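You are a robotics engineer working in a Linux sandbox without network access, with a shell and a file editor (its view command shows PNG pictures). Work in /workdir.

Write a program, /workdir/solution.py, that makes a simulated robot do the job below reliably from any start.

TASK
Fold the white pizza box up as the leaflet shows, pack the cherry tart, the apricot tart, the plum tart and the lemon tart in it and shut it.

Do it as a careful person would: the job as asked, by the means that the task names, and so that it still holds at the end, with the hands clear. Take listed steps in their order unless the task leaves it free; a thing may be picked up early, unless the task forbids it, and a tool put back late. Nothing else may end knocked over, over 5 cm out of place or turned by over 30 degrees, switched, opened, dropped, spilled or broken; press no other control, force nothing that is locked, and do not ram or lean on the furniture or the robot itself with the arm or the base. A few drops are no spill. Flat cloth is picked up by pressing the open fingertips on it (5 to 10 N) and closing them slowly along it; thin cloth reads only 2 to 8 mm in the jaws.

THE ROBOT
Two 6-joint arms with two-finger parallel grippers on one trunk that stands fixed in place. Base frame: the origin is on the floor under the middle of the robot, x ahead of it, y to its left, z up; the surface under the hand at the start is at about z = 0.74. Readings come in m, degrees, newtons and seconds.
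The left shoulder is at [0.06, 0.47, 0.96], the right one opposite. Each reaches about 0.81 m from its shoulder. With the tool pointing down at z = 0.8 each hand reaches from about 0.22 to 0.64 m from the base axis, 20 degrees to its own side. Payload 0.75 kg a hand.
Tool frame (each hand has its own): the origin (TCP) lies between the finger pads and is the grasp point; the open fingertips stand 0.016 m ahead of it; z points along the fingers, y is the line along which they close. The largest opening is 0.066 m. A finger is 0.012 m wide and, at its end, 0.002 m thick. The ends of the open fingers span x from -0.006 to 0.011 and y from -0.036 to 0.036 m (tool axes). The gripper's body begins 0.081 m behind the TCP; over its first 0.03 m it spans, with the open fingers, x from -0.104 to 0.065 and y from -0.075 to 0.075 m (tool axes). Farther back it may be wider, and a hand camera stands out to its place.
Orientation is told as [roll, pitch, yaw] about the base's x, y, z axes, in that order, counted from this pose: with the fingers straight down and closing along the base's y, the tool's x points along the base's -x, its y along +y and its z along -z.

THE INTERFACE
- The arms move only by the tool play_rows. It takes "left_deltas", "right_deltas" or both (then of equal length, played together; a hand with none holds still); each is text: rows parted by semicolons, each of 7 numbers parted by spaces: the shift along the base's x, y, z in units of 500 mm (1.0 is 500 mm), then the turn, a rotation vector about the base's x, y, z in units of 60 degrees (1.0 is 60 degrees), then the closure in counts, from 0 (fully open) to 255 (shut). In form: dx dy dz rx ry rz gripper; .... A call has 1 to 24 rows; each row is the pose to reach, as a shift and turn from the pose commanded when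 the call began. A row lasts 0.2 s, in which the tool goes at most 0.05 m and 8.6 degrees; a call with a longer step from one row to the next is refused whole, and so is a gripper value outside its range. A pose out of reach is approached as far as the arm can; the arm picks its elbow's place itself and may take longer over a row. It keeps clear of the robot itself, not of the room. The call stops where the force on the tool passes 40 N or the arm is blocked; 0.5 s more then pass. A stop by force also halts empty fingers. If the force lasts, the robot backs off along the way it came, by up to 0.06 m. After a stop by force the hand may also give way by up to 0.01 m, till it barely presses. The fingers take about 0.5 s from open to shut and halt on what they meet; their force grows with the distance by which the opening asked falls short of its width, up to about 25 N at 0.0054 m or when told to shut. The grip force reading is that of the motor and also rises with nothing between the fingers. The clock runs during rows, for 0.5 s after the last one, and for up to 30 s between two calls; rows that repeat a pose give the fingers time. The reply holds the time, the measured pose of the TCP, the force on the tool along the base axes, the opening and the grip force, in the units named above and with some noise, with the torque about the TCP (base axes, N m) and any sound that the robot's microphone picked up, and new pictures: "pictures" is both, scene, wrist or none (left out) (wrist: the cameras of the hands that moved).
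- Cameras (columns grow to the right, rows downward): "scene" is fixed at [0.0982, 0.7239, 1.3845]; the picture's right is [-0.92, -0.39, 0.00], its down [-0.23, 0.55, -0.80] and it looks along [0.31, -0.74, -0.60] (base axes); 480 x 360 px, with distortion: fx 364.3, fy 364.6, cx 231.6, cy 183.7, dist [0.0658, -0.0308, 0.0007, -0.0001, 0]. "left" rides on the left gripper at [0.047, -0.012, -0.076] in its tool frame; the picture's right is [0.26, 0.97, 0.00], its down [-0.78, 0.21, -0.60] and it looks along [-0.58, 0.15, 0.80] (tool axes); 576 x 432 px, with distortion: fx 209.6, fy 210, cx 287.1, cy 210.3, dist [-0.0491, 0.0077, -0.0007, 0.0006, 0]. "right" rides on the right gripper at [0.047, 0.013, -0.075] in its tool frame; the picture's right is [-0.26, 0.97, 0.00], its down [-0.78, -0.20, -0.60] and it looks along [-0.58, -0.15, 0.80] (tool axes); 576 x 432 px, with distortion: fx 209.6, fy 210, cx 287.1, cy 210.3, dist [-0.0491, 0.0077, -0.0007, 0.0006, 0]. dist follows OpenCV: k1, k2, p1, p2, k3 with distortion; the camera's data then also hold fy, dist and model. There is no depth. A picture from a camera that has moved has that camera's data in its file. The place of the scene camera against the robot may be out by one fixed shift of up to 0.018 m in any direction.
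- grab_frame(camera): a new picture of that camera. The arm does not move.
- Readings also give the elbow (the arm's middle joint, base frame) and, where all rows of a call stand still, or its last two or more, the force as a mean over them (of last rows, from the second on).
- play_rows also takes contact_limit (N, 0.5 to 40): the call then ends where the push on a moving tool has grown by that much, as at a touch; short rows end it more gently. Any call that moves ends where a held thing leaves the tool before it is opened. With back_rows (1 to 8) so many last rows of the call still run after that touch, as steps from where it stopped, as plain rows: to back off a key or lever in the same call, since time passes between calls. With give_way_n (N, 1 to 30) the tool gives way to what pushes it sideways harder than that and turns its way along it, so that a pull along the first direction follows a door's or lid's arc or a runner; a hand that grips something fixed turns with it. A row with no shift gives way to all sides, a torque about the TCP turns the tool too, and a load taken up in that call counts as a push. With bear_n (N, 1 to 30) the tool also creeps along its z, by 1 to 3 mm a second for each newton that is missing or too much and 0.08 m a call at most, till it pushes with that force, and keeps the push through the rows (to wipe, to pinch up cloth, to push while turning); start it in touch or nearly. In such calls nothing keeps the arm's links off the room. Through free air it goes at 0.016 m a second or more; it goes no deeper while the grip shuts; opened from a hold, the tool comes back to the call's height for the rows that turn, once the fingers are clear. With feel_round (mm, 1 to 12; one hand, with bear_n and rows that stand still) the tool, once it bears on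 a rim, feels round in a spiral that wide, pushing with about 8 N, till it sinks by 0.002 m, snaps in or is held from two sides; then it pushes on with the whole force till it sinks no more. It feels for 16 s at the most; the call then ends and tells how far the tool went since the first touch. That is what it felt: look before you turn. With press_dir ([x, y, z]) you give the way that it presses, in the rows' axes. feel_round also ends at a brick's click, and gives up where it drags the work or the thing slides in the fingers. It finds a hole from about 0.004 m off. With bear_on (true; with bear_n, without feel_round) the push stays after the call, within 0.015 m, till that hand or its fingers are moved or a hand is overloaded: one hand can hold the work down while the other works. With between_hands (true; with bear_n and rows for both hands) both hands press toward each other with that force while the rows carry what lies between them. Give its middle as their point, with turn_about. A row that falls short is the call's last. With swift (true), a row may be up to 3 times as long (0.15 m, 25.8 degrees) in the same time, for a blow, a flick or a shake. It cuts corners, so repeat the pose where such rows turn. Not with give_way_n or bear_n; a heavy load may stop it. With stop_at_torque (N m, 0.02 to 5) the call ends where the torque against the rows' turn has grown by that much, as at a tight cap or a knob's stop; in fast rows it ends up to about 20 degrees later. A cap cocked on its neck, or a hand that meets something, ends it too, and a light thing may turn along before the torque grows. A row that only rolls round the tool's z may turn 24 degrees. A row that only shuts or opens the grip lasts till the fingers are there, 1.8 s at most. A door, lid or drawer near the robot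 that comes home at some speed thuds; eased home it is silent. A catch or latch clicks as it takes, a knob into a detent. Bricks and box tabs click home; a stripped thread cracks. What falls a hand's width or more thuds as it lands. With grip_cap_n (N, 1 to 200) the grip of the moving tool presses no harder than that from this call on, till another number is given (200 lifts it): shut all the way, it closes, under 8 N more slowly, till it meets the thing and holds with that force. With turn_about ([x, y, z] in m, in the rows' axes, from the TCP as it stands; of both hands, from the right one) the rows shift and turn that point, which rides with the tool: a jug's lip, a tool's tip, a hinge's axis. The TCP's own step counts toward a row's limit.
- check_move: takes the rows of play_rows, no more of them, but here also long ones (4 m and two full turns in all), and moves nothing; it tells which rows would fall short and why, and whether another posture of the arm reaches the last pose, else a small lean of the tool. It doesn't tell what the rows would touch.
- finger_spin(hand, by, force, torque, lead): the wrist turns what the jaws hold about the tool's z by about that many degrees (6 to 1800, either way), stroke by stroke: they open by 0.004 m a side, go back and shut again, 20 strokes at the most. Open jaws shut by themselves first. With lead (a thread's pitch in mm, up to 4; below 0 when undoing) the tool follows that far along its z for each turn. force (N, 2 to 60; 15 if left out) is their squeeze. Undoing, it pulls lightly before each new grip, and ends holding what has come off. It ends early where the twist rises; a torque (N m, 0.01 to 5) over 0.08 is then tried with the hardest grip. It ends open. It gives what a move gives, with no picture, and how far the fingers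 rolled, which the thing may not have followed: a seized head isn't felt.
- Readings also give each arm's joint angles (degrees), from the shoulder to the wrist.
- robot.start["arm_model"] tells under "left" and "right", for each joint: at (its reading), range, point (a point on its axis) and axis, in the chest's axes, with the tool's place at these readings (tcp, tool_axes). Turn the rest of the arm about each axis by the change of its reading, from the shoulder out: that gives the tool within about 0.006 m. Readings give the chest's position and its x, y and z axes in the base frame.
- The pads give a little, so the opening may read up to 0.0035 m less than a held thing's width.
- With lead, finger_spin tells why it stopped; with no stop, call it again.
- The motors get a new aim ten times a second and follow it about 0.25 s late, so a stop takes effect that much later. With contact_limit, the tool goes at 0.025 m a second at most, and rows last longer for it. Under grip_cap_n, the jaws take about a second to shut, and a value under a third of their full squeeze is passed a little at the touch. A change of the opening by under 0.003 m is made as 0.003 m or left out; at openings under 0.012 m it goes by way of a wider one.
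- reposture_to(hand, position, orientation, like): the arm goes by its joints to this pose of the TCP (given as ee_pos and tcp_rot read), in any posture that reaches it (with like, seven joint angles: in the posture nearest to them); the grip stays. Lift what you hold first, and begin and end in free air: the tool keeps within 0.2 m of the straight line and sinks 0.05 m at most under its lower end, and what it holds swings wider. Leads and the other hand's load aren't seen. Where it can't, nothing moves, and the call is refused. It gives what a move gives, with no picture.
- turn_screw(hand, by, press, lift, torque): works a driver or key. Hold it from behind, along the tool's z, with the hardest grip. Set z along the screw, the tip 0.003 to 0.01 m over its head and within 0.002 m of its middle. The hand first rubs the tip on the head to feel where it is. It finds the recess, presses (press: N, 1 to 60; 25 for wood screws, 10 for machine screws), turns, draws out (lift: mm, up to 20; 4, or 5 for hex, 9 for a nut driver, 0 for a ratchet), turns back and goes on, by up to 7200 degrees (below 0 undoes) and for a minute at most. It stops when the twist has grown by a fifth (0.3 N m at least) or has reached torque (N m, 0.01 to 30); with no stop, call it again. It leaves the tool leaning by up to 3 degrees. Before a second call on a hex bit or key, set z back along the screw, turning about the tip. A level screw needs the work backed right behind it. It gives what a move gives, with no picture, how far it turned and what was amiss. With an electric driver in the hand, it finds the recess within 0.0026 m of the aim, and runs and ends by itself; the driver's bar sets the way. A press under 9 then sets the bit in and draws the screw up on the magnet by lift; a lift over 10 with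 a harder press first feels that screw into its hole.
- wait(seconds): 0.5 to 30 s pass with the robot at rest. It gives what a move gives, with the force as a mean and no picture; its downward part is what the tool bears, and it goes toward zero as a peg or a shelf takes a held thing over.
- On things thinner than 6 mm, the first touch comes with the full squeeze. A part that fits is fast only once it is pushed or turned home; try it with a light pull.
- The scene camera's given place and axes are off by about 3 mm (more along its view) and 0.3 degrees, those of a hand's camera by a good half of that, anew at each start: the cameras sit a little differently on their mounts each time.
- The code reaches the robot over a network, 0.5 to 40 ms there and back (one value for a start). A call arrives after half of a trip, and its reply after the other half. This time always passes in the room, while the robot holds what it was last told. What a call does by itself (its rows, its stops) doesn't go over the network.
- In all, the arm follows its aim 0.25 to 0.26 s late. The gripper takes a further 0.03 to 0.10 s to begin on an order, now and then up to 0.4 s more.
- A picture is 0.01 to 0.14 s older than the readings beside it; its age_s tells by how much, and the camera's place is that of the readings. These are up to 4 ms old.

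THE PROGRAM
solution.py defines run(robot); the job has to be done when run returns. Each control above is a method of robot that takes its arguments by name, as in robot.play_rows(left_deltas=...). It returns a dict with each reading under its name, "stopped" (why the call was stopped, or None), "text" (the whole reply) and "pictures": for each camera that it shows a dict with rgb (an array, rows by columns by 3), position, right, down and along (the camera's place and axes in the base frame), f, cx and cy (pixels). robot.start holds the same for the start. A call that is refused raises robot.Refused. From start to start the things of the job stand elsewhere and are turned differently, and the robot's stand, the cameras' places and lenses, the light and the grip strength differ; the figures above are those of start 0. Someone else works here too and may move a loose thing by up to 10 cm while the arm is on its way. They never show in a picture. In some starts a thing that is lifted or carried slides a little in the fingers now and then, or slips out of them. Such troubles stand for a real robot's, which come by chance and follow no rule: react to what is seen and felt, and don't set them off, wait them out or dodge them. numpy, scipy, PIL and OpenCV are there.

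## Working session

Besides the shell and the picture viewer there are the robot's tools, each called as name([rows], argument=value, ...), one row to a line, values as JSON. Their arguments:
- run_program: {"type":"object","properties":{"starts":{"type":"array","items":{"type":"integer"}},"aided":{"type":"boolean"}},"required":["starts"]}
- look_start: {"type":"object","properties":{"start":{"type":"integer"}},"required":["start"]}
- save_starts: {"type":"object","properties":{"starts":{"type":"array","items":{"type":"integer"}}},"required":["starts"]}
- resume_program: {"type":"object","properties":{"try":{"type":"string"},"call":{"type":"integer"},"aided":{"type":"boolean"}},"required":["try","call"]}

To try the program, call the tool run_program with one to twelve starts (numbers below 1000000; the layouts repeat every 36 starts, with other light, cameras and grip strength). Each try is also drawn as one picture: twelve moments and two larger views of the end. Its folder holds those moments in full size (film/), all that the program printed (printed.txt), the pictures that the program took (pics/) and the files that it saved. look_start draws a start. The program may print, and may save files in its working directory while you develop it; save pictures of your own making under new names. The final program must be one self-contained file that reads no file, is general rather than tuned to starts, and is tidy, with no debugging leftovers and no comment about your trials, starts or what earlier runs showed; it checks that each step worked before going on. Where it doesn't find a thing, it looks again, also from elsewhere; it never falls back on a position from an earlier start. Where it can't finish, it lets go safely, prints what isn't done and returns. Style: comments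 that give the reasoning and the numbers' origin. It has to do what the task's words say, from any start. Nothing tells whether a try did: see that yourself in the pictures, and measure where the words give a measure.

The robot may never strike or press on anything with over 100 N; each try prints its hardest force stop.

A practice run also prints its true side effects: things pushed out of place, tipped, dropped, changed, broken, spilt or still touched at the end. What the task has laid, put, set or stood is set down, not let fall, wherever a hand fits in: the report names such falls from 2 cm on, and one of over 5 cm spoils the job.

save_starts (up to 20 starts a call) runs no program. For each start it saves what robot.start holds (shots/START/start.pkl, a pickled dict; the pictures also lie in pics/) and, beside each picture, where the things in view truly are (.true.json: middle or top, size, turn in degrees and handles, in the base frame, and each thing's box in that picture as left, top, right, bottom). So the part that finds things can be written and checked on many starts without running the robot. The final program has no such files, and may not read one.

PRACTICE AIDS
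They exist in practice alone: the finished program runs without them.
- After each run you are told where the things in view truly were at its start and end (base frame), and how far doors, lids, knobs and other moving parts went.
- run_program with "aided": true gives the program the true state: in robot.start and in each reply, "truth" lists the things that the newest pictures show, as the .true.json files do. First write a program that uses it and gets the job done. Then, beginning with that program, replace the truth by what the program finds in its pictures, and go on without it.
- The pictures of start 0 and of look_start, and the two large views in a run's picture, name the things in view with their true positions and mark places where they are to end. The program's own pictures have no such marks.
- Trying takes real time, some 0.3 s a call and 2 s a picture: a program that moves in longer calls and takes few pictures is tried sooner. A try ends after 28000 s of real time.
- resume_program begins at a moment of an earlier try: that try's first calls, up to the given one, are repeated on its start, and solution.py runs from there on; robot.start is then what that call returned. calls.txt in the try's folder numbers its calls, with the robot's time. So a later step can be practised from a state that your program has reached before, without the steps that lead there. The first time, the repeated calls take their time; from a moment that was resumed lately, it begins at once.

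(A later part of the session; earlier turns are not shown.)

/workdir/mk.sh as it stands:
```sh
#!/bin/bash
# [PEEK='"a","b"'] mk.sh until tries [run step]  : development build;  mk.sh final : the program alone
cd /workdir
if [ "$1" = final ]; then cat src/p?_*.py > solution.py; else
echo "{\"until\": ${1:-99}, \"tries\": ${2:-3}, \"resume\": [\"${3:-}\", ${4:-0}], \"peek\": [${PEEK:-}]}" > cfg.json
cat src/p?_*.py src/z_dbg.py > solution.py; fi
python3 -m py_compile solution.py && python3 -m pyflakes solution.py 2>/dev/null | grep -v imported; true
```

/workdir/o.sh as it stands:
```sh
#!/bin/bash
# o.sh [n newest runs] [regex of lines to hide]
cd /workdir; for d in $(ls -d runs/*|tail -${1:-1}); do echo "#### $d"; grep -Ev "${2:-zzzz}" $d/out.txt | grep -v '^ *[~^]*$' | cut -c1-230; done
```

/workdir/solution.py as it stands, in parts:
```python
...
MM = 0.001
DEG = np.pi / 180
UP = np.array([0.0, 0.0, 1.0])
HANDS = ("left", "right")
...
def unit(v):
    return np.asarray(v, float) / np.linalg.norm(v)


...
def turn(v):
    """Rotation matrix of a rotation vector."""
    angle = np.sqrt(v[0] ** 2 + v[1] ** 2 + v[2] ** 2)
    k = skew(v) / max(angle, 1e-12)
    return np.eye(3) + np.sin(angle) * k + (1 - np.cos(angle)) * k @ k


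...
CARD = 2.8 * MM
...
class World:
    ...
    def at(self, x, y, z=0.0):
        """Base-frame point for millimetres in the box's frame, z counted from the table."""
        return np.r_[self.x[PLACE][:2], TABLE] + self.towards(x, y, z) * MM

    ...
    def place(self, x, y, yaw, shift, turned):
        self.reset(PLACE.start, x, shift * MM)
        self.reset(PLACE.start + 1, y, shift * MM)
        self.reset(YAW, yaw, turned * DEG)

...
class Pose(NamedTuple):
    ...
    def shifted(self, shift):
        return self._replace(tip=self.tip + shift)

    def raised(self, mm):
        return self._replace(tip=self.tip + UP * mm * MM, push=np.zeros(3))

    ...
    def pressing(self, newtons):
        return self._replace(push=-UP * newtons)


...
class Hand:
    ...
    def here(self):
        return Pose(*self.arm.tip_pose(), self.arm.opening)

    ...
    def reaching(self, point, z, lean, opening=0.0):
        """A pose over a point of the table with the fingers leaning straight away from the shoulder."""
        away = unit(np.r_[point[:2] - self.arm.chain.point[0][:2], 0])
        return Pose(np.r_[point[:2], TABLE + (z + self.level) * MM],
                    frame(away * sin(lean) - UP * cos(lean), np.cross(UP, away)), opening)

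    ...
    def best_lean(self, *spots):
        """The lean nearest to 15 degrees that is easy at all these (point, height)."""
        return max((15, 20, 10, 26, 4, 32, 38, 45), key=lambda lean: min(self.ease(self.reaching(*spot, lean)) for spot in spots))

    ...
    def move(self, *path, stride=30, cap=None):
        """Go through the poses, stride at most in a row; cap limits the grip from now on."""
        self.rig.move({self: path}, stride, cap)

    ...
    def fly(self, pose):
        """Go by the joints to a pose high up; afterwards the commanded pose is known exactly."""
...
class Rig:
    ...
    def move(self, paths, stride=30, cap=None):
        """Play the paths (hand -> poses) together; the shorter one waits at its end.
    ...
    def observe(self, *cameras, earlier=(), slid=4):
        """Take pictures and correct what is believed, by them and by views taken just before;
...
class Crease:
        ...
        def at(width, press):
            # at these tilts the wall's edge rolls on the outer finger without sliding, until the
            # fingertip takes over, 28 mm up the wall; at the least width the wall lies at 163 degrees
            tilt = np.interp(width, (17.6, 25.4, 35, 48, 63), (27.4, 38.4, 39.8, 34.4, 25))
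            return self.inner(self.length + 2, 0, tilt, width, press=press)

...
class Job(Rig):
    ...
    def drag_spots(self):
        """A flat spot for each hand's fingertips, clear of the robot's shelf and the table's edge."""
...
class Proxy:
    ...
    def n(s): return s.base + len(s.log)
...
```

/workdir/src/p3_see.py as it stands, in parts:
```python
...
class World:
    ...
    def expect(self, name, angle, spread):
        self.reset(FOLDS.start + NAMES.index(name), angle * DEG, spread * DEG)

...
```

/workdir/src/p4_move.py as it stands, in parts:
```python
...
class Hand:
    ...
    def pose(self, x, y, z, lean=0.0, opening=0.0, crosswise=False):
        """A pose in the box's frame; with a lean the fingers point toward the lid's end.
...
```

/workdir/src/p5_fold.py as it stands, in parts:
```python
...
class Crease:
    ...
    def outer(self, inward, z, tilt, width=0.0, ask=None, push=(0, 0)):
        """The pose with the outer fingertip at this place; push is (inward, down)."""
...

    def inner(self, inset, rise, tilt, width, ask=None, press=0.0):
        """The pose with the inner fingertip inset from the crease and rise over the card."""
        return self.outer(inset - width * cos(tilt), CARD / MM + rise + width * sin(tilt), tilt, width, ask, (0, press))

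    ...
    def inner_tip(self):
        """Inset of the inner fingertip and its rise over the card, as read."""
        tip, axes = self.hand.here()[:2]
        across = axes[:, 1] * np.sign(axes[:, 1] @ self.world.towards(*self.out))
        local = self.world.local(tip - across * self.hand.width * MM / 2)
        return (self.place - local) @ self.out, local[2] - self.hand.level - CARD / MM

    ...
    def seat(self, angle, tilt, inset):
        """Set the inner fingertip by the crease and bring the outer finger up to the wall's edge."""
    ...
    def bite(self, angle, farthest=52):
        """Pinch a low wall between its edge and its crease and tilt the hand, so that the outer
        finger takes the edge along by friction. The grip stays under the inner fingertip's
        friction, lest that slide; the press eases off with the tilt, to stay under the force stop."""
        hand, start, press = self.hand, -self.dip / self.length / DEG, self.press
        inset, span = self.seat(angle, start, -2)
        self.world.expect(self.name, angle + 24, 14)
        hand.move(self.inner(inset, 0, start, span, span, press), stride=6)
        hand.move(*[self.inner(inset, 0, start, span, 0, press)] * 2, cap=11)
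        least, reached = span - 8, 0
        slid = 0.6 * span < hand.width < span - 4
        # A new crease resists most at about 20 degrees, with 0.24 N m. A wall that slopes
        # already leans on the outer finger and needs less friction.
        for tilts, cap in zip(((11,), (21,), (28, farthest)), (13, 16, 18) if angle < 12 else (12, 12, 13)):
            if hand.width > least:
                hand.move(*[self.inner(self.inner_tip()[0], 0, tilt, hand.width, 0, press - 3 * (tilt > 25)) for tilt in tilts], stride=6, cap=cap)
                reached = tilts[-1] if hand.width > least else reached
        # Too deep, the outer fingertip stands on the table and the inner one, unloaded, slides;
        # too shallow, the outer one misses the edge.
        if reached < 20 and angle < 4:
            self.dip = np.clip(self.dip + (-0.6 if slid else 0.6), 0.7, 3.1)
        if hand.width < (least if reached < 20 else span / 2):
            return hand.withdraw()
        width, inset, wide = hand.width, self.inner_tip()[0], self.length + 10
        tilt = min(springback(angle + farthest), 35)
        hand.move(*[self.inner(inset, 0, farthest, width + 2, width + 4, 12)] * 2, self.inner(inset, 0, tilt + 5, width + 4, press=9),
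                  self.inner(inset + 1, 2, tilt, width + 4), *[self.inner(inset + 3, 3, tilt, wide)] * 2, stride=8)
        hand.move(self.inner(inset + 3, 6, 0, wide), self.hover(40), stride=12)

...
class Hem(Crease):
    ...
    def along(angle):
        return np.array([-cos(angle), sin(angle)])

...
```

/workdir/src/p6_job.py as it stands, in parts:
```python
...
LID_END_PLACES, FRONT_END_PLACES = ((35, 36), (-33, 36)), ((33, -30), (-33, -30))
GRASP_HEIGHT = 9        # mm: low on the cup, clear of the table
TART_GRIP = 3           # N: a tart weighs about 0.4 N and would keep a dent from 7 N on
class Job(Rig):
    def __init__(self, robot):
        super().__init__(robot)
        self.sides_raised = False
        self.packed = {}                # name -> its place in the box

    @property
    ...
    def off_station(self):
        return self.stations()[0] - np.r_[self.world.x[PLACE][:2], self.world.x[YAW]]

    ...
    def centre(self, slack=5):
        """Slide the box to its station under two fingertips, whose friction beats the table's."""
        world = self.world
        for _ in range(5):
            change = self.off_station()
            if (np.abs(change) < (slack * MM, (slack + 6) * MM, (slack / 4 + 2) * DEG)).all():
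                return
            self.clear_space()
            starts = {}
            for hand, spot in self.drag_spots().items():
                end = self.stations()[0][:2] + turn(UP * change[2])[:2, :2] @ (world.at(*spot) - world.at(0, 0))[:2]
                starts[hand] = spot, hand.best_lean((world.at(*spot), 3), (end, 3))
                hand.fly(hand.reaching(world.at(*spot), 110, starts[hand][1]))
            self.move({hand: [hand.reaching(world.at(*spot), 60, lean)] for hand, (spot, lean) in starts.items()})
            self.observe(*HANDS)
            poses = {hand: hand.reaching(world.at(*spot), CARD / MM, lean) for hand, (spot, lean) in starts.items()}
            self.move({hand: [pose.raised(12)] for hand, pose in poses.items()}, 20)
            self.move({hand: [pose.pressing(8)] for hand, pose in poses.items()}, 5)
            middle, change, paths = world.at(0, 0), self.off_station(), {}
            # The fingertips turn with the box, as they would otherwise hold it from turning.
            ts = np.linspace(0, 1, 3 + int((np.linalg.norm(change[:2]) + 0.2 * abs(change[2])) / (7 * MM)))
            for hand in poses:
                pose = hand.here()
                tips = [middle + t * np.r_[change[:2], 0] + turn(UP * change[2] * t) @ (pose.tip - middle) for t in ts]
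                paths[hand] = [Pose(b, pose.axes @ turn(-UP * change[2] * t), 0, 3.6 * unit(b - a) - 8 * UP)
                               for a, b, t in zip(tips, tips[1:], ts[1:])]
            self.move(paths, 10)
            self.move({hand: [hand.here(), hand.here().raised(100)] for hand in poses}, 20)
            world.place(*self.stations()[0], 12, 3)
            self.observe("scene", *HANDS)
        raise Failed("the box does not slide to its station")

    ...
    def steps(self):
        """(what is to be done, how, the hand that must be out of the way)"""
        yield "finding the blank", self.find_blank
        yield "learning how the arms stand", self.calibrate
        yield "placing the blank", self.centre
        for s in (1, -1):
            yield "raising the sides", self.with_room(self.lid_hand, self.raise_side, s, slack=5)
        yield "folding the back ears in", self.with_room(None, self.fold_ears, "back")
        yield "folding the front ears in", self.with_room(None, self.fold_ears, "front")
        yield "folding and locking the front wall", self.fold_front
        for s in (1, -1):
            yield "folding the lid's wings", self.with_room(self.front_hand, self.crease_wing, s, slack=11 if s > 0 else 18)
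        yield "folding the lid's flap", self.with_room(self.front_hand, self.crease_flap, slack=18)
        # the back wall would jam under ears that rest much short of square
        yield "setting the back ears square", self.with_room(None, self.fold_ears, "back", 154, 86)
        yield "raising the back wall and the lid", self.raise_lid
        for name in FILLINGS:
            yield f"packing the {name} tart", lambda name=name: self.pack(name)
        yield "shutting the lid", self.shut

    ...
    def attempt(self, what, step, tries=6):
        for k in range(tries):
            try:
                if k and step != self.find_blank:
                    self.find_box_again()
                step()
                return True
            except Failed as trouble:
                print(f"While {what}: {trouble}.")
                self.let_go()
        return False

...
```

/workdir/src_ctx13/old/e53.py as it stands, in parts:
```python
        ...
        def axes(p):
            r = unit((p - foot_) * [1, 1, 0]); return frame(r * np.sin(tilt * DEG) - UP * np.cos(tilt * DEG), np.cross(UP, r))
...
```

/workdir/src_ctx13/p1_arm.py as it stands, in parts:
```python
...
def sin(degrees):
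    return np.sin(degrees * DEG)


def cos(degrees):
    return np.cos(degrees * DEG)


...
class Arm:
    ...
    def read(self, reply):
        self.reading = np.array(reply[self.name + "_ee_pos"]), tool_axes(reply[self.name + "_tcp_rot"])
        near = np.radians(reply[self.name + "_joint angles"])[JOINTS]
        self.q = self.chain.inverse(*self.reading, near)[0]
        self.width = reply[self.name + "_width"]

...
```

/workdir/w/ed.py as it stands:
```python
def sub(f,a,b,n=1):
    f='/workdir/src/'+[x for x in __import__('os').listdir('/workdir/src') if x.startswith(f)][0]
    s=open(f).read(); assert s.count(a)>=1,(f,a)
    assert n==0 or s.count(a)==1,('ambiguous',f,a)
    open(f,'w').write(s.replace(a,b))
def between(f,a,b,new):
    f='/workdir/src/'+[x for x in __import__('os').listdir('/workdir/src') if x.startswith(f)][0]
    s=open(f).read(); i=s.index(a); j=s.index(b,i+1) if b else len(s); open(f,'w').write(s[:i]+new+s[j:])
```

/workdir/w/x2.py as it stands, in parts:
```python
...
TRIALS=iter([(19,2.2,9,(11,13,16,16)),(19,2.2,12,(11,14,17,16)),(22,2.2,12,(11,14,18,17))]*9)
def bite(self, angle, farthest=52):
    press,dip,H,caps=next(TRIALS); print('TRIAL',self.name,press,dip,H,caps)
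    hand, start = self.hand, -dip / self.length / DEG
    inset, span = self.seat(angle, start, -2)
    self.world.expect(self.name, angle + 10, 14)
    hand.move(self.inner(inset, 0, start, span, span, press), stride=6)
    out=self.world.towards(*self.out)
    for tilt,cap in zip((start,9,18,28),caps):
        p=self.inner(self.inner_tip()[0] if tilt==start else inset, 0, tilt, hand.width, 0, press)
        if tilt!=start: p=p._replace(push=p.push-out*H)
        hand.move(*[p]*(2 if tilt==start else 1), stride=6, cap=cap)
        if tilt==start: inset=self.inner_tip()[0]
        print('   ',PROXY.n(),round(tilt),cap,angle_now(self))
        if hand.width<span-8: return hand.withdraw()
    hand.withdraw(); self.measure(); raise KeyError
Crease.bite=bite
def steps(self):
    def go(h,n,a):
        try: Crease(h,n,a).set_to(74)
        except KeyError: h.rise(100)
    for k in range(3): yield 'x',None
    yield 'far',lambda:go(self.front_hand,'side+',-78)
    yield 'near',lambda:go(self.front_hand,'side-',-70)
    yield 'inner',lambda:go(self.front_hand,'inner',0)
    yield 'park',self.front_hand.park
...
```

```bash
cd /workdir && cat src/p2_box.py | sed -n 1,75p; grep "== STEP" runs/106_start17/out.txt
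```

```text
# ---------------------------------------------------------------------------------------------
# The box. Its frame lies in the middle of the floor, half way through the card, with y toward
# the lid. All figures are millimetres measured on the flat blank; "+" and "-" name the two
# halves along x.

CARD = 2.8 * MM
SIDES = (-1, 1)


def strip(half, y0, y1):
    return [(-half, y0), (half, y0), (half, y1), (-half, y1)]


def make_panels():
    """name -> (parent, point on the hinge, hinge axis, convex outline)."""
    panels = {
        "floor": (None, (0, 0), (1, 0), strip(91.5, -96.6, 96.6)),
        "front": ("floor", (0, -96.6), (-1, 0), strip(91.5, -144.6, -96.6)),
        "top": ("front", (0, -144.6), (-1, 0), strip(88.5, -151.4, -144.6)),
        "inner": ("top", (0, -151.4), (-1, 0), [(-87, -199), (87, -199), (88.4, -151.4), (-88.4, -151.4)]),
        "back": ("floor", (0, 96.6), (1, 0), strip(91.5, 96.6, 144.6)),
        "lid": ("back", (0, 144.6), (1, 0), strip(86.9, 144.6, 327.4)),
        "flap": ("lid", (0, 327.4), (1, 0), [(-82, 327.4), (82, 327.4), (72, 367), (-72, 367)]),
    }
    for s in SIDES:
        def mirrored(points):
            return [(s * x, y) for x, y in points][::s]
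        side = named("side", s)
        panels[side] = ("floor", (s * 91.5, 0), (0, -s), mirrored(
            [(91.5, -93.2), (139.5, -93.2), (139.5, 93.2), (91.5, 93.2)]))
        panels[named("front ear", s)] = (side, (0, -93.2), (-1, 0), mirrored(
            [(94, -153.6), (129.5, -153.6), (137.8, -132), (137.8, -93.2), (94, -93.2)]))
        panels[named("back ear", s)] = (side, (0, 93.2), (1, 0), mirrored(
            [(94, 93.2), (138, 93.2), (138, 127), (128.6, 148), (94, 148)]))
        panels[named("wing", s)] = ("lid", (s * 86.9, 0), (0, -s), mirrored(
            [(86.9, 149), (99, 153), (112, 166.5), (127, 193.5), (127, 304.3), (86.9, 321)]))
    return {name: (parent, np.r_[point, 0] * MM, np.r_[axis, 0.0], np.array(outline) * MM)
            for name, (parent, point, axis, outline) in panels.items()}


def named(part, s):
    return part + ("+" if s > 0 else "-")


PANELS = make_panels()
NAMES = list(PANELS)
# The angles at which the tabs hold these folds once they have clicked into their slots
LOCKED_FOLDS = {"front": 89.5, "top": 84, "inner": 95.5, "side-": 89, "side+": 89, "front ear-": 89.6, "front ear+": 89.6}


def lineage(name):
    return [] if name == "floor" else lineage(PANELS[name][0]) + [name]


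def panel_frames(R, origin, angles):
    """name -> (R, t) that carries a point of the flat blank to its place; angles by NAMES."""
    frames = {"floor": (R, origin)}
    for name, angle in zip(NAMES[1:], angles[1:]):
        parent, point, axis, _ = PANELS[name]
        Rp, tp = frames[parent]
        Rc = Rp @ turn(axis * angle)
        frames[name] = Rc, tp + Rp @ point - Rc @ point
    return frames


def outline_edges(outline):
    """Start, direction, outward normal and length of each edge of an anticlockwise outline."""
    step = np.roll(outline, -1, 0) - outline
    length = np.linalg.norm(step, axis=1)
    along = step / length[:, None]
    return outline, along, along[:, ::-1] * [1, -1], length


== STEP 0 finding the blank call 0 t0 real 0 level 0.0 0.0 
== STEP 1 learning how the arms stand call 0 t0 real 3 level 0.0 0.0 
== STEP 2 placing the blank call 11 t10 real 12 level 0.0 0.0 edge 0.000
== STEP 3 raising the sides call 105 t134 real 119 level 0.0 0.0 
```

```bash
cd /workdir && cat > w/x3.py <<'EOF'

def box_now(h):
    PROXY.grab_frame(camera=h.name); b=PROXY.truth['white pizza box']; return np.array(b['centre']), b['yaw']
def drag_test(self, press, step, dx, dy=0, tiltx=0, opening=0, ff=0.45, lean=None):
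    world=self.world; poses={}
    for hand, spot in self.drag_spots().items():
        p=hand.reaching(world.at(*spot), CARD/MM, hand.best_lean((world.at(*spot),3)) if lean is None else lean, opening)
        if tiltx: 
            ax=turn(p.axes[:,0]*tiltx*DEG)@p.axes; p=p._replace(axes=ax, tip=p.tip+UP*abs(ax[2,1])*(opening+4)/2*MM)
        poses[hand]=p
        if hand.height>100: hand.fly(p.raised(100))
    self.move({h:[p.raised(12)] for h,p in poses.items()},20)
    self.move({h:[p.pressing(press)] for h,p in poses.items()},5)
    c0,y0=box_now(self.front_hand); d=np.array([dx,dy,0])*MM; n=int(np.hypot(dx,dy)/step)
    t0={h:h.here() for h in poses}; F0={h:PROXY.last[h.name+'_wrist_force'] for h in poses}
    self.move({h:[t0[h].shifted(d*k/n)._replace(push=ff*press*unit(d)-press*UP) for k in range(1,n+1)] for h in poses},10)
    t1={h:h.here() for h in poses}; F1={h:PROXY.last[h.name+'_wrist_force'] for h in poses}
    c1,y1=box_now(self.front_hand); txt='press %d step %.1f d %d %d tilt %d open %d lean %s:'%(press,step,dx,dy,tiltx,opening,lean)
    for h in poses:
        went=c1+turn(UP*(y1-y0)*DEG)@(t0[h].tip-c0)-t0[h].tip; m=t1[h].tip-t0[h].tip
        txt+='  %s %.0f/%.0f dz%.1f F%s>%s'%(h.name[0],went@unit(d)/MM,m@unit(d)/MM,m[2]/MM,np.round(F0[h]).astype(int),np.round(F1[h]).astype(int))
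    print(PROXY.n(),txt)
    self.move({h:[h.here(),h.here().raised(60)] for h in poses},20)
    world.place(c1[0],c1[1],y1*DEG,3,1); self.observe(*HANDS)
def steps(self):
    for k in range(2): yield 'x',None
    for kw in [dict(press=8,step=7),dict(press=8,step=1.5),dict(press=16,step=7),dict(press=16,step=1.5),dict(press=4,step=7),dict(press=12,step=5,tiltx=25,opening=30),dict(press=12,step=5,lean=4),dict(press=12,step=5,lean=35)]:
        for dx in (-30,30):
            yield 'drag',partial(drag_test,self,dx=dx,**kw)
Job.steps=steps
EOF
./mk.sh 99 1 106_start17 2 && cat w/x3.py >> solution.py && grep -m3 "box" runs/106_start17/out.txt
```

```text
0    srl q0.97 box 372 -108 -12.1 err -0.5 -4.4 -0.1 play 0.05
0    srl q0.40 box 437 50 168.1 err 65.0 154.4 -179.9 play 0.15
8   calibrate/observe slr q1.00 box 371 -108 -12.1 err -1.5 -3.6 -0.1 play 0.07
```

resume_program(try="106_start17", call=11, aided=true)

```text
start 17: the program ran to its end; ended at 153 s after 120 calls; force stops 1, the hardest at 40 N; side effects: none; picture: runs/109_start17/film.png
truly, at the start (base frame, m): white pizza box middle [0.372, -0.104, 0.741], turned -12.0 degrees; cherry tart middle [0.541, 0.301, 0.751], turned 111.0 degrees; white pizza box inside top [0.372, -0.103, 0.743], turned -12.0 degrees; apricot tart middle [0.298, -0.385, 0.751], turned 17.0 degrees; plum tart middle [0.218, 0.31, 0.751], turned 177.0 degrees; lemon tart middle [0.55, -0.266, 0.751], turned 175.0 degrees; white pizza box lid middle [0.422, 0.127, 0.741], turned to 0.0 degrees (shut 90.0, open 0.0); white pizza box left lid wing middle [0.319, 0.152, 0.741], turned to 0.0 degrees (shut 90.0, open 0.0); white pizza box lid flap middle [0.445, 0.235, 0.741], turned to 0.0 degrees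 (shut 90.0, open 0.0); white pizza box back wall middle [0.397, 0.014, 0.741], turned to -0.0 degrees (shut 90.0, open 0.0); white pizza box right lid wing middle [0.526, 0.107, 0.741], turned to 0.0 degrees (shut 90.0, open 0.0); white pizza box left back ear middle [0.285, 0.037, 0.741], turned to 0.0 degrees (shut 90.0, open 0.0); white pizza box front wall middle [0.346, -0.223, 0.741], turned to -0.0 degrees (shut 90.0, open 0.0); white pizza box right back ear middle [0.51, -0.011, 0.741], turned to 0.0 degrees (shut 90.0, open 0.0); white pizza box wall top middle [0.341, -0.249, 0.741], turned to -0.0 degrees (shut 90.0, open 0.0); white pizza box left side middle [0.259, -0.08, 0.741], turned to 0.0 degrees (shut 90.0, open 0.0)
truly, at the end (base frame, m): white pizza box middle [0.392, -0.105, 0.742], turned -14.0 degrees; cherry tart middle [0.541, 0.301, 0.751], turned 111.0 degrees; white pizza box inside top [0.392, -0.103, 0.743], turned -14.0 degrees; apricot tart middle [0.298, -0.385, 0.751], turned 17.0 degrees; plum tart middle [0.218, 0.31, 0.751], turned 177.0 degrees; lemon tart middle [0.55, -0.266, 0.751], turned 175.0 degrees; white pizza box wall top middle [0.357, -0.249, 0.742], turned to 1.2 degrees (shut 90.0, open 0.0); white pizza box front wall middle [0.363, -0.222, 0.742], turned to -0.0 degrees (shut 90.0, open 0.0); white pizza box inner wall middle [0.351, -0.275, 0.742], turned to -0.0 degrees (shut 90.0, open 0.0); white pizza box lid middle [0.447, 0.125, 0.741], turned to 0.0 degrees (shut 90.0, open 0.0); white pizza box left lid wing middle [0.345, 0.153, 0.742], turned to 0.4 degrees (shut 90.0, open 0.0); white pizza box left front ear middle [0.251, -0.197, 0.742], turned to 0.1 degrees (shut 90.0, open 0.0); white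 pizza box lid flap middle [0.474, 0.232, 0.742], turned to 0.4 degrees (shut 90.0, open 0.0); white pizza box back wall middle [0.42, 0.012, 0.742], turned to -0.0 degrees (shut 90.0, open 0.0); white pizza box right lid wing middle [0.551, 0.103, 0.742], turned to 0.7 degrees (shut 90.0, open 0.0); white pizza box right front ear middle [0.475, -0.251, 0.742], turned to 0.1 degrees (shut 90.0, open 0.0)
truly, parts that move: white pizza box lid turns from 90 (shut) to 0 (open) degrees: 0 at the start, 0 to 0.2 on the way, 0 at the end; white pizza box left lid wing turns from 90 (shut) to 0 (open) degrees: 0 at the start, 0 to 0.4 on the way, 0.4 at the end; white pizza box lid flap turns from 90 (shut) to 0 (open) degrees: 0 at the start, 0 to 0.4 on the way, 0.4 at the end; white pizza box back wall turns from 90 (shut) to 0 (open) degrees: -0 at the start, -0.3 to -0 on the way, -0 at the end; white pizza box right lid wing turns from 90 (shut) to 0 (open) degrees: 0 at the start, 0 to 0.8 on the way, 0.7 at the end; white pizza box left back ear turns from 90 (shut) to 0 (open) degrees: 0 at the start, 0 to 0 on the way, 0 at the end; white pizza box front wall turns from 90 (shut) to 0 (open) degrees: -0 at the start, -0.1 to 0.1 on the way, -0 at the end; white pizza box right back ear turns from 90 (shut) to 0 (open) degrees: 0 at the start, 0 to 0 on the way, 0 at the end
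```

```bash
cd /workdir && ./o.sh 1 'q[01]\.|== STEP'
```

```text
#### runs/109_start17
16 press 8 step 7.0 d -30 0 tilt 0 open 0 lean None:  l 16/29 dz0.7 F[-8  8 14]>[0 3 6]  r 16/31 dz0.5 F[-6 -4 15]>[-2 -4  8]
24 press 8 step 7.0 d 30 0 tilt 0 open 0 lean None:  l 21/28 dz0.1 F[-2  2 15]>[-4 -2  7]  r 15/28 dz0.0 F[-4 -5 16]>[-7 -1  8]
32 press 8 step 1.5 d -30 0 tilt 0 open 0 lean None:  l 23/29 dz0.3 F[-6  8 13]>[2 2 6]  r 23/30 dz0.4 F[-6 -5 17]>[2 0 9]
40 press 8 step 1.5 d 30 0 tilt 0 open 0 lean None:  l 27/30 dz0.2 F[-7  7 14]>[-9  5  7]  r 27/28 dz-0.2 F[-6 -5 17]>[-4  0  9]
48 press 16 step 7.0 d -30 0 tilt 0 open 0 lean None:  l 21/30 dz0.4 F[-11  12  23]>[ 4  2 13]  r 21/31 dz0.7 F[-10 -11  25]>[ 6 -2 18]
56 press 16 step 7.0 d 30 0 tilt 0 open 0 lean None:  l 27/28 dz0.1 F[-7  7 22]>[-11   4  15]  r 21/27 dz-0.0 F[-12 -12  28]>[-14  -2  19]
64 press 16 step 1.5 d -30 0 tilt 0 open 0 lean None:  l 33/31 dz0.5 F[-6  6 21]>[ 3  2 16]  r 27/31 dz0.7 F[-11 -11  24]>[ 4 -2 14]
72 press 16 step 1.5 d 30 0 tilt 0 open 0 lean None:  l 31/29 dz0.1 F[-14  15  22]>[-13   6  15]  r 25/27 dz-0.2 F[-8 -8 27]>[-10   0  20]
80 press 4 step 7.0 d -30 0 tilt 0 open 0 lean None:  l 15/30 dz-0.3 F[-11  12   4]>[3 0 2]  r 15/29 dz0.6 F[ 0 -1 12]>[ 0 -2  2]
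88 press 4 step 7.0 d 30 0 tilt 0 open 0 lean None:  l 18/29 dz0.3 F[-9 10  6]>[-7  7  1]  r 18/28 dz0.2 F[-6 -4 11]>[-4 -1  4]
96 press 12 step 5.0 d -30 0 tilt 25 open 30 lean None:  l 21/28 dz0.6 F[-7  8 18]>[ 2  4 12]  r 21/29 dz0.8 F[-7 -8 18]>[ 3 -4 15]
104 press 12 step 5.0 d 30 0 tilt 25 open 30 lean None:  l 20/31 dz-0.4 F[-3  6 16]>[-10   5  13]  r 26/28 dz0.3 F[-6 -7 16]>[-7 -2 13]
112 press 12 step 5.0 d -30 0 tilt 0 open 0 lean 4:  l 25/29 dz0.3 F[-13  15  13]>[ 6  0 10]  r 19/30 dz0.3 F[-10  -9  15]>[ 8  0 14]
120 press 12 step 5.0 d 30 0 tilt 0 open 0 lean 4:  l 32/30 dz-0.1 F[-3  3 15]>[ 0 -4 11]  r 26/28 dz-0.2 F[-7 -6 20]>[-7  0 18]
125 STOPPED ['<module>', 'drag_test'] stopped in row 5 (right hand): the force on the tool passed its limit at 40 N (the readings are from after the
While drag: stopped in row 5 (right hand): the force on the tool passed its limit at 40 N (the readings are from after the stop); the commanded pose is now the measured one.
GAVE UP
```

```bash
cd /workdir && cat > w/e1.py <<'EOF'
exec(open('w/ed.py').read())
sub('p5','''    def inner(self, inset, rise, tilt, width, ask=None, press=0.0):
        """The pose with the inner fingertip inset from the crease and rise over the card."""
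        return self.outer(inset - width * cos(tilt), CARD / MM + rise + width * sin(tilt), tilt, width, ask, (0, press))''',
'''    def inner(self, inset, rise, tilt, width, ask=None, press=0.0, shove=0.0):
        """The pose with the inner fingertip inset from the crease and rise over the card."""
        return self.outer(inset - width * cos(tilt), CARD / MM + rise + width * sin(tilt), tilt, width, ask, (shove, press))''')
between('p5','    def bite(','        if hand.width < (least if','''    def bite(self, angle, farthest=52):
        """Pinch a low wall between its edge and its crease and tilt the hand, so that the outer
        finger takes the edge along by friction. Friction also has to keep the inner fingertip
        from sliding under that grip; an inward shove hands part of this over to the table.
        Press and shove ease off with the tilt, to stay under the force stop."""
        hand, start, press = self.hand, -self.dip / self.length / DEG, self.press
        inset, span = self.seat(angle, start, -2)
        self.world.expect(self.name, angle + 24, 14)
        hand.move(self.inner(inset, 0, start, span, span, press), stride=6)
        hand.move(*[self.inner(inset, 0, start, span, 0, press)] * 2, cap=11)
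        inset, least, reached = self.inner_tip()[0], span - 8, 0
        slid = 0.6 * span < hand.width < span - 4
        # A new crease resists most at about 20 degrees, with 0.24 N m. A wall that slopes
        # already leans on the outer finger and needs less friction.
        caps, shove = ((13, 16, 16, 16), 10) if angle < 12 else ((12, 12, 13, 13), 5)
        for tilt, cap, ease in zip((9, 18, 28, farthest), caps, (0, 0, 1, 4)):
            if hand.width > least:
                hand.move(self.inner(inset, 0, tilt, hand.width, 0, press - ease, shove - ease), stride=6, cap=cap)
                reached = tilt if hand.width > least else reached
        # Too deep, the outer fingertip stands on the table and the inner one, unloaded, slides;
        # too shallow, the outer one misses the edge.
        if reached < 18 and angle < 4:
            self.dip = np.clip(self.dip + (-0.6 if slid else 0.4), 0.7, 3)
''')
sub('p5','(least if reached < 20 else span / 2)','(least if reached < 25 else span / 2)')
sub('p6','''        for _ in range(5):
            change = self.off_station()''','''        for _ in range(6):
            change = self.off_station()''')
between('p6','            self.move({hand: [pose.pressing(8)]','            for hand in poses:\n                pose = hand.here()','''            # Slow and firm, even smooth fingertips take the card along. Far from the station an
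            # arm may be stretched, and a firm press would trip its force stop.
            middle, change, paths = world.at(0, 0), self.off_station(), {}
            way = (np.linalg.norm(change[:2]) + 0.2 * abs(change[2])) / MM
            press, ts = 9 if way > 70 else 14, np.linspace(0, 1, 4 + int(way / 2.5))
            self.move({hand: [pose.pressing(press)] for hand, pose in poses.items()}, 5)
            # The fingertips turn with the box, as they would otherwise hold it from turning.
''')
sub('p6','3.6 * unit(b - a) - 8 * UP)','press * (TABLE_FRICTION * unit(b - a) - UP))')
sub('p6','GRASP_HEIGHT = 9 ','TABLE_FRICTION = 0.45   # of the card on the table, measured\nGRASP_HEIGHT = 9 ')
sub('p6','''        """(what is to be done, how, the hand that must be out of the way)"""''','''        """(what is to be done, how), in the leaflet's order."""''')
EOF
python3 w/e1.py && ./mk.sh 99 6 106_start17 2 && sed -n '/def centre/,/does not slide/p' src/p6_job.py
```

```text
    def centre(self, slack=5):
        """Slide the box to its station under two fingertips, whose friction beats the table's."""
        world = self.world
        for _ in range(6):
            change = self.off_station()
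            if (np.abs(change) < (slack * MM, (slack + 6) * MM, (slack / 4 + 2) * DEG)).all():
                return
            self.clear_space()
            starts = {}
            for hand, spot in self.drag_spots().items():
                end = self.stations()[0][:2] + turn(UP * change[2])[:2, :2] @ (world.at(*spot) - world.at(0, 0))[:2]
                starts[hand] = spot, hand.best_lean((world.at(*spot), 3), (end, 3))
                hand.fly(hand.reaching(world.at(*spot), 110, starts[hand][1]))
            self.move({hand: [hand.reaching(world.at(*spot), 60, lean)] for hand, (spot, lean) in starts.items()})
            self.observe(*HANDS)
            poses = {hand: hand.reaching(world.at(*spot), CARD / MM, lean) for hand, (spot, lean) in starts.items()}
            self.move({hand: [pose.raised(12)] for hand, pose in poses.items()}, 20)
            # Slow and firm, even smooth fingertips take the card along. Far from the station an
            # arm may be stretched, and a firm press would trip its force stop.
            middle, change, paths = world.at(0, 0), self.off_station(), {}
            way = (np.linalg.norm(change[:2]) + 0.2 * abs(change[2])) / MM
            press, ts = 9 if way > 70 else 14, np.linspace(0, 1, 4 + int(way / 2.5))
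            self.move({hand: [pose.pressing(press)] for hand, pose in poses.items()}, 5)
            # The fingertips turn with the box, as they would otherwise hold it from turning.
            for hand in poses:
                pose = hand.here()
                tips = [middle + t * np.r_[change[:2], 0] + turn(UP * change[2] * t) @ (pose.tip - middle) for t in ts]
                paths[hand] = [Pose(b, pose.axes @ turn(-UP * change[2] * t), 0, press * (TABLE_FRICTION * unit(b - a) - UP))
                               for a, b, t in zip(tips, tips[1:], ts[1:])]
            self.move(paths, 10)
            self.move({hand: [hand.here(), hand.here().raised(100)] for hand in poses}, 20)
            world.place(*self.stations()[0], 12, 3)
            self.observe("scene", *HANDS)
        raise Failed("the box does not slide to its station")
```

```bash
cd /workdir && cat > w/e1.py <<'EOF'
exec(open('w/ed.py').read())
sub('p6','press, ts = 9 if way > 70 else 14, np.linspace','press, ts = 9 if way > 70 else max(14 - 2 * self.setbacks, 9), np.linspace')
sub('p6','''        self.sides_raised = False
''','''        self.sides_raised = False
        self.setbacks = 0               # failed tries at the step in hand
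''')
sub('p6','''        for k in range(tries):
            try:
                if k and step''','''        for self.setbacks in range(tries):
            try:
                if self.setbacks and step''')
EOF
python3 w/e1.py && ./mk.sh 99 6 && nproc && free -g | head -2 && df -h /workdir | tail -1
```

```text
2
               total        used        free      shared  buff/cache   available
Mem:               3           0           3           0           0           3
/dev/vda        252G  5.9G   76G   8% /
```

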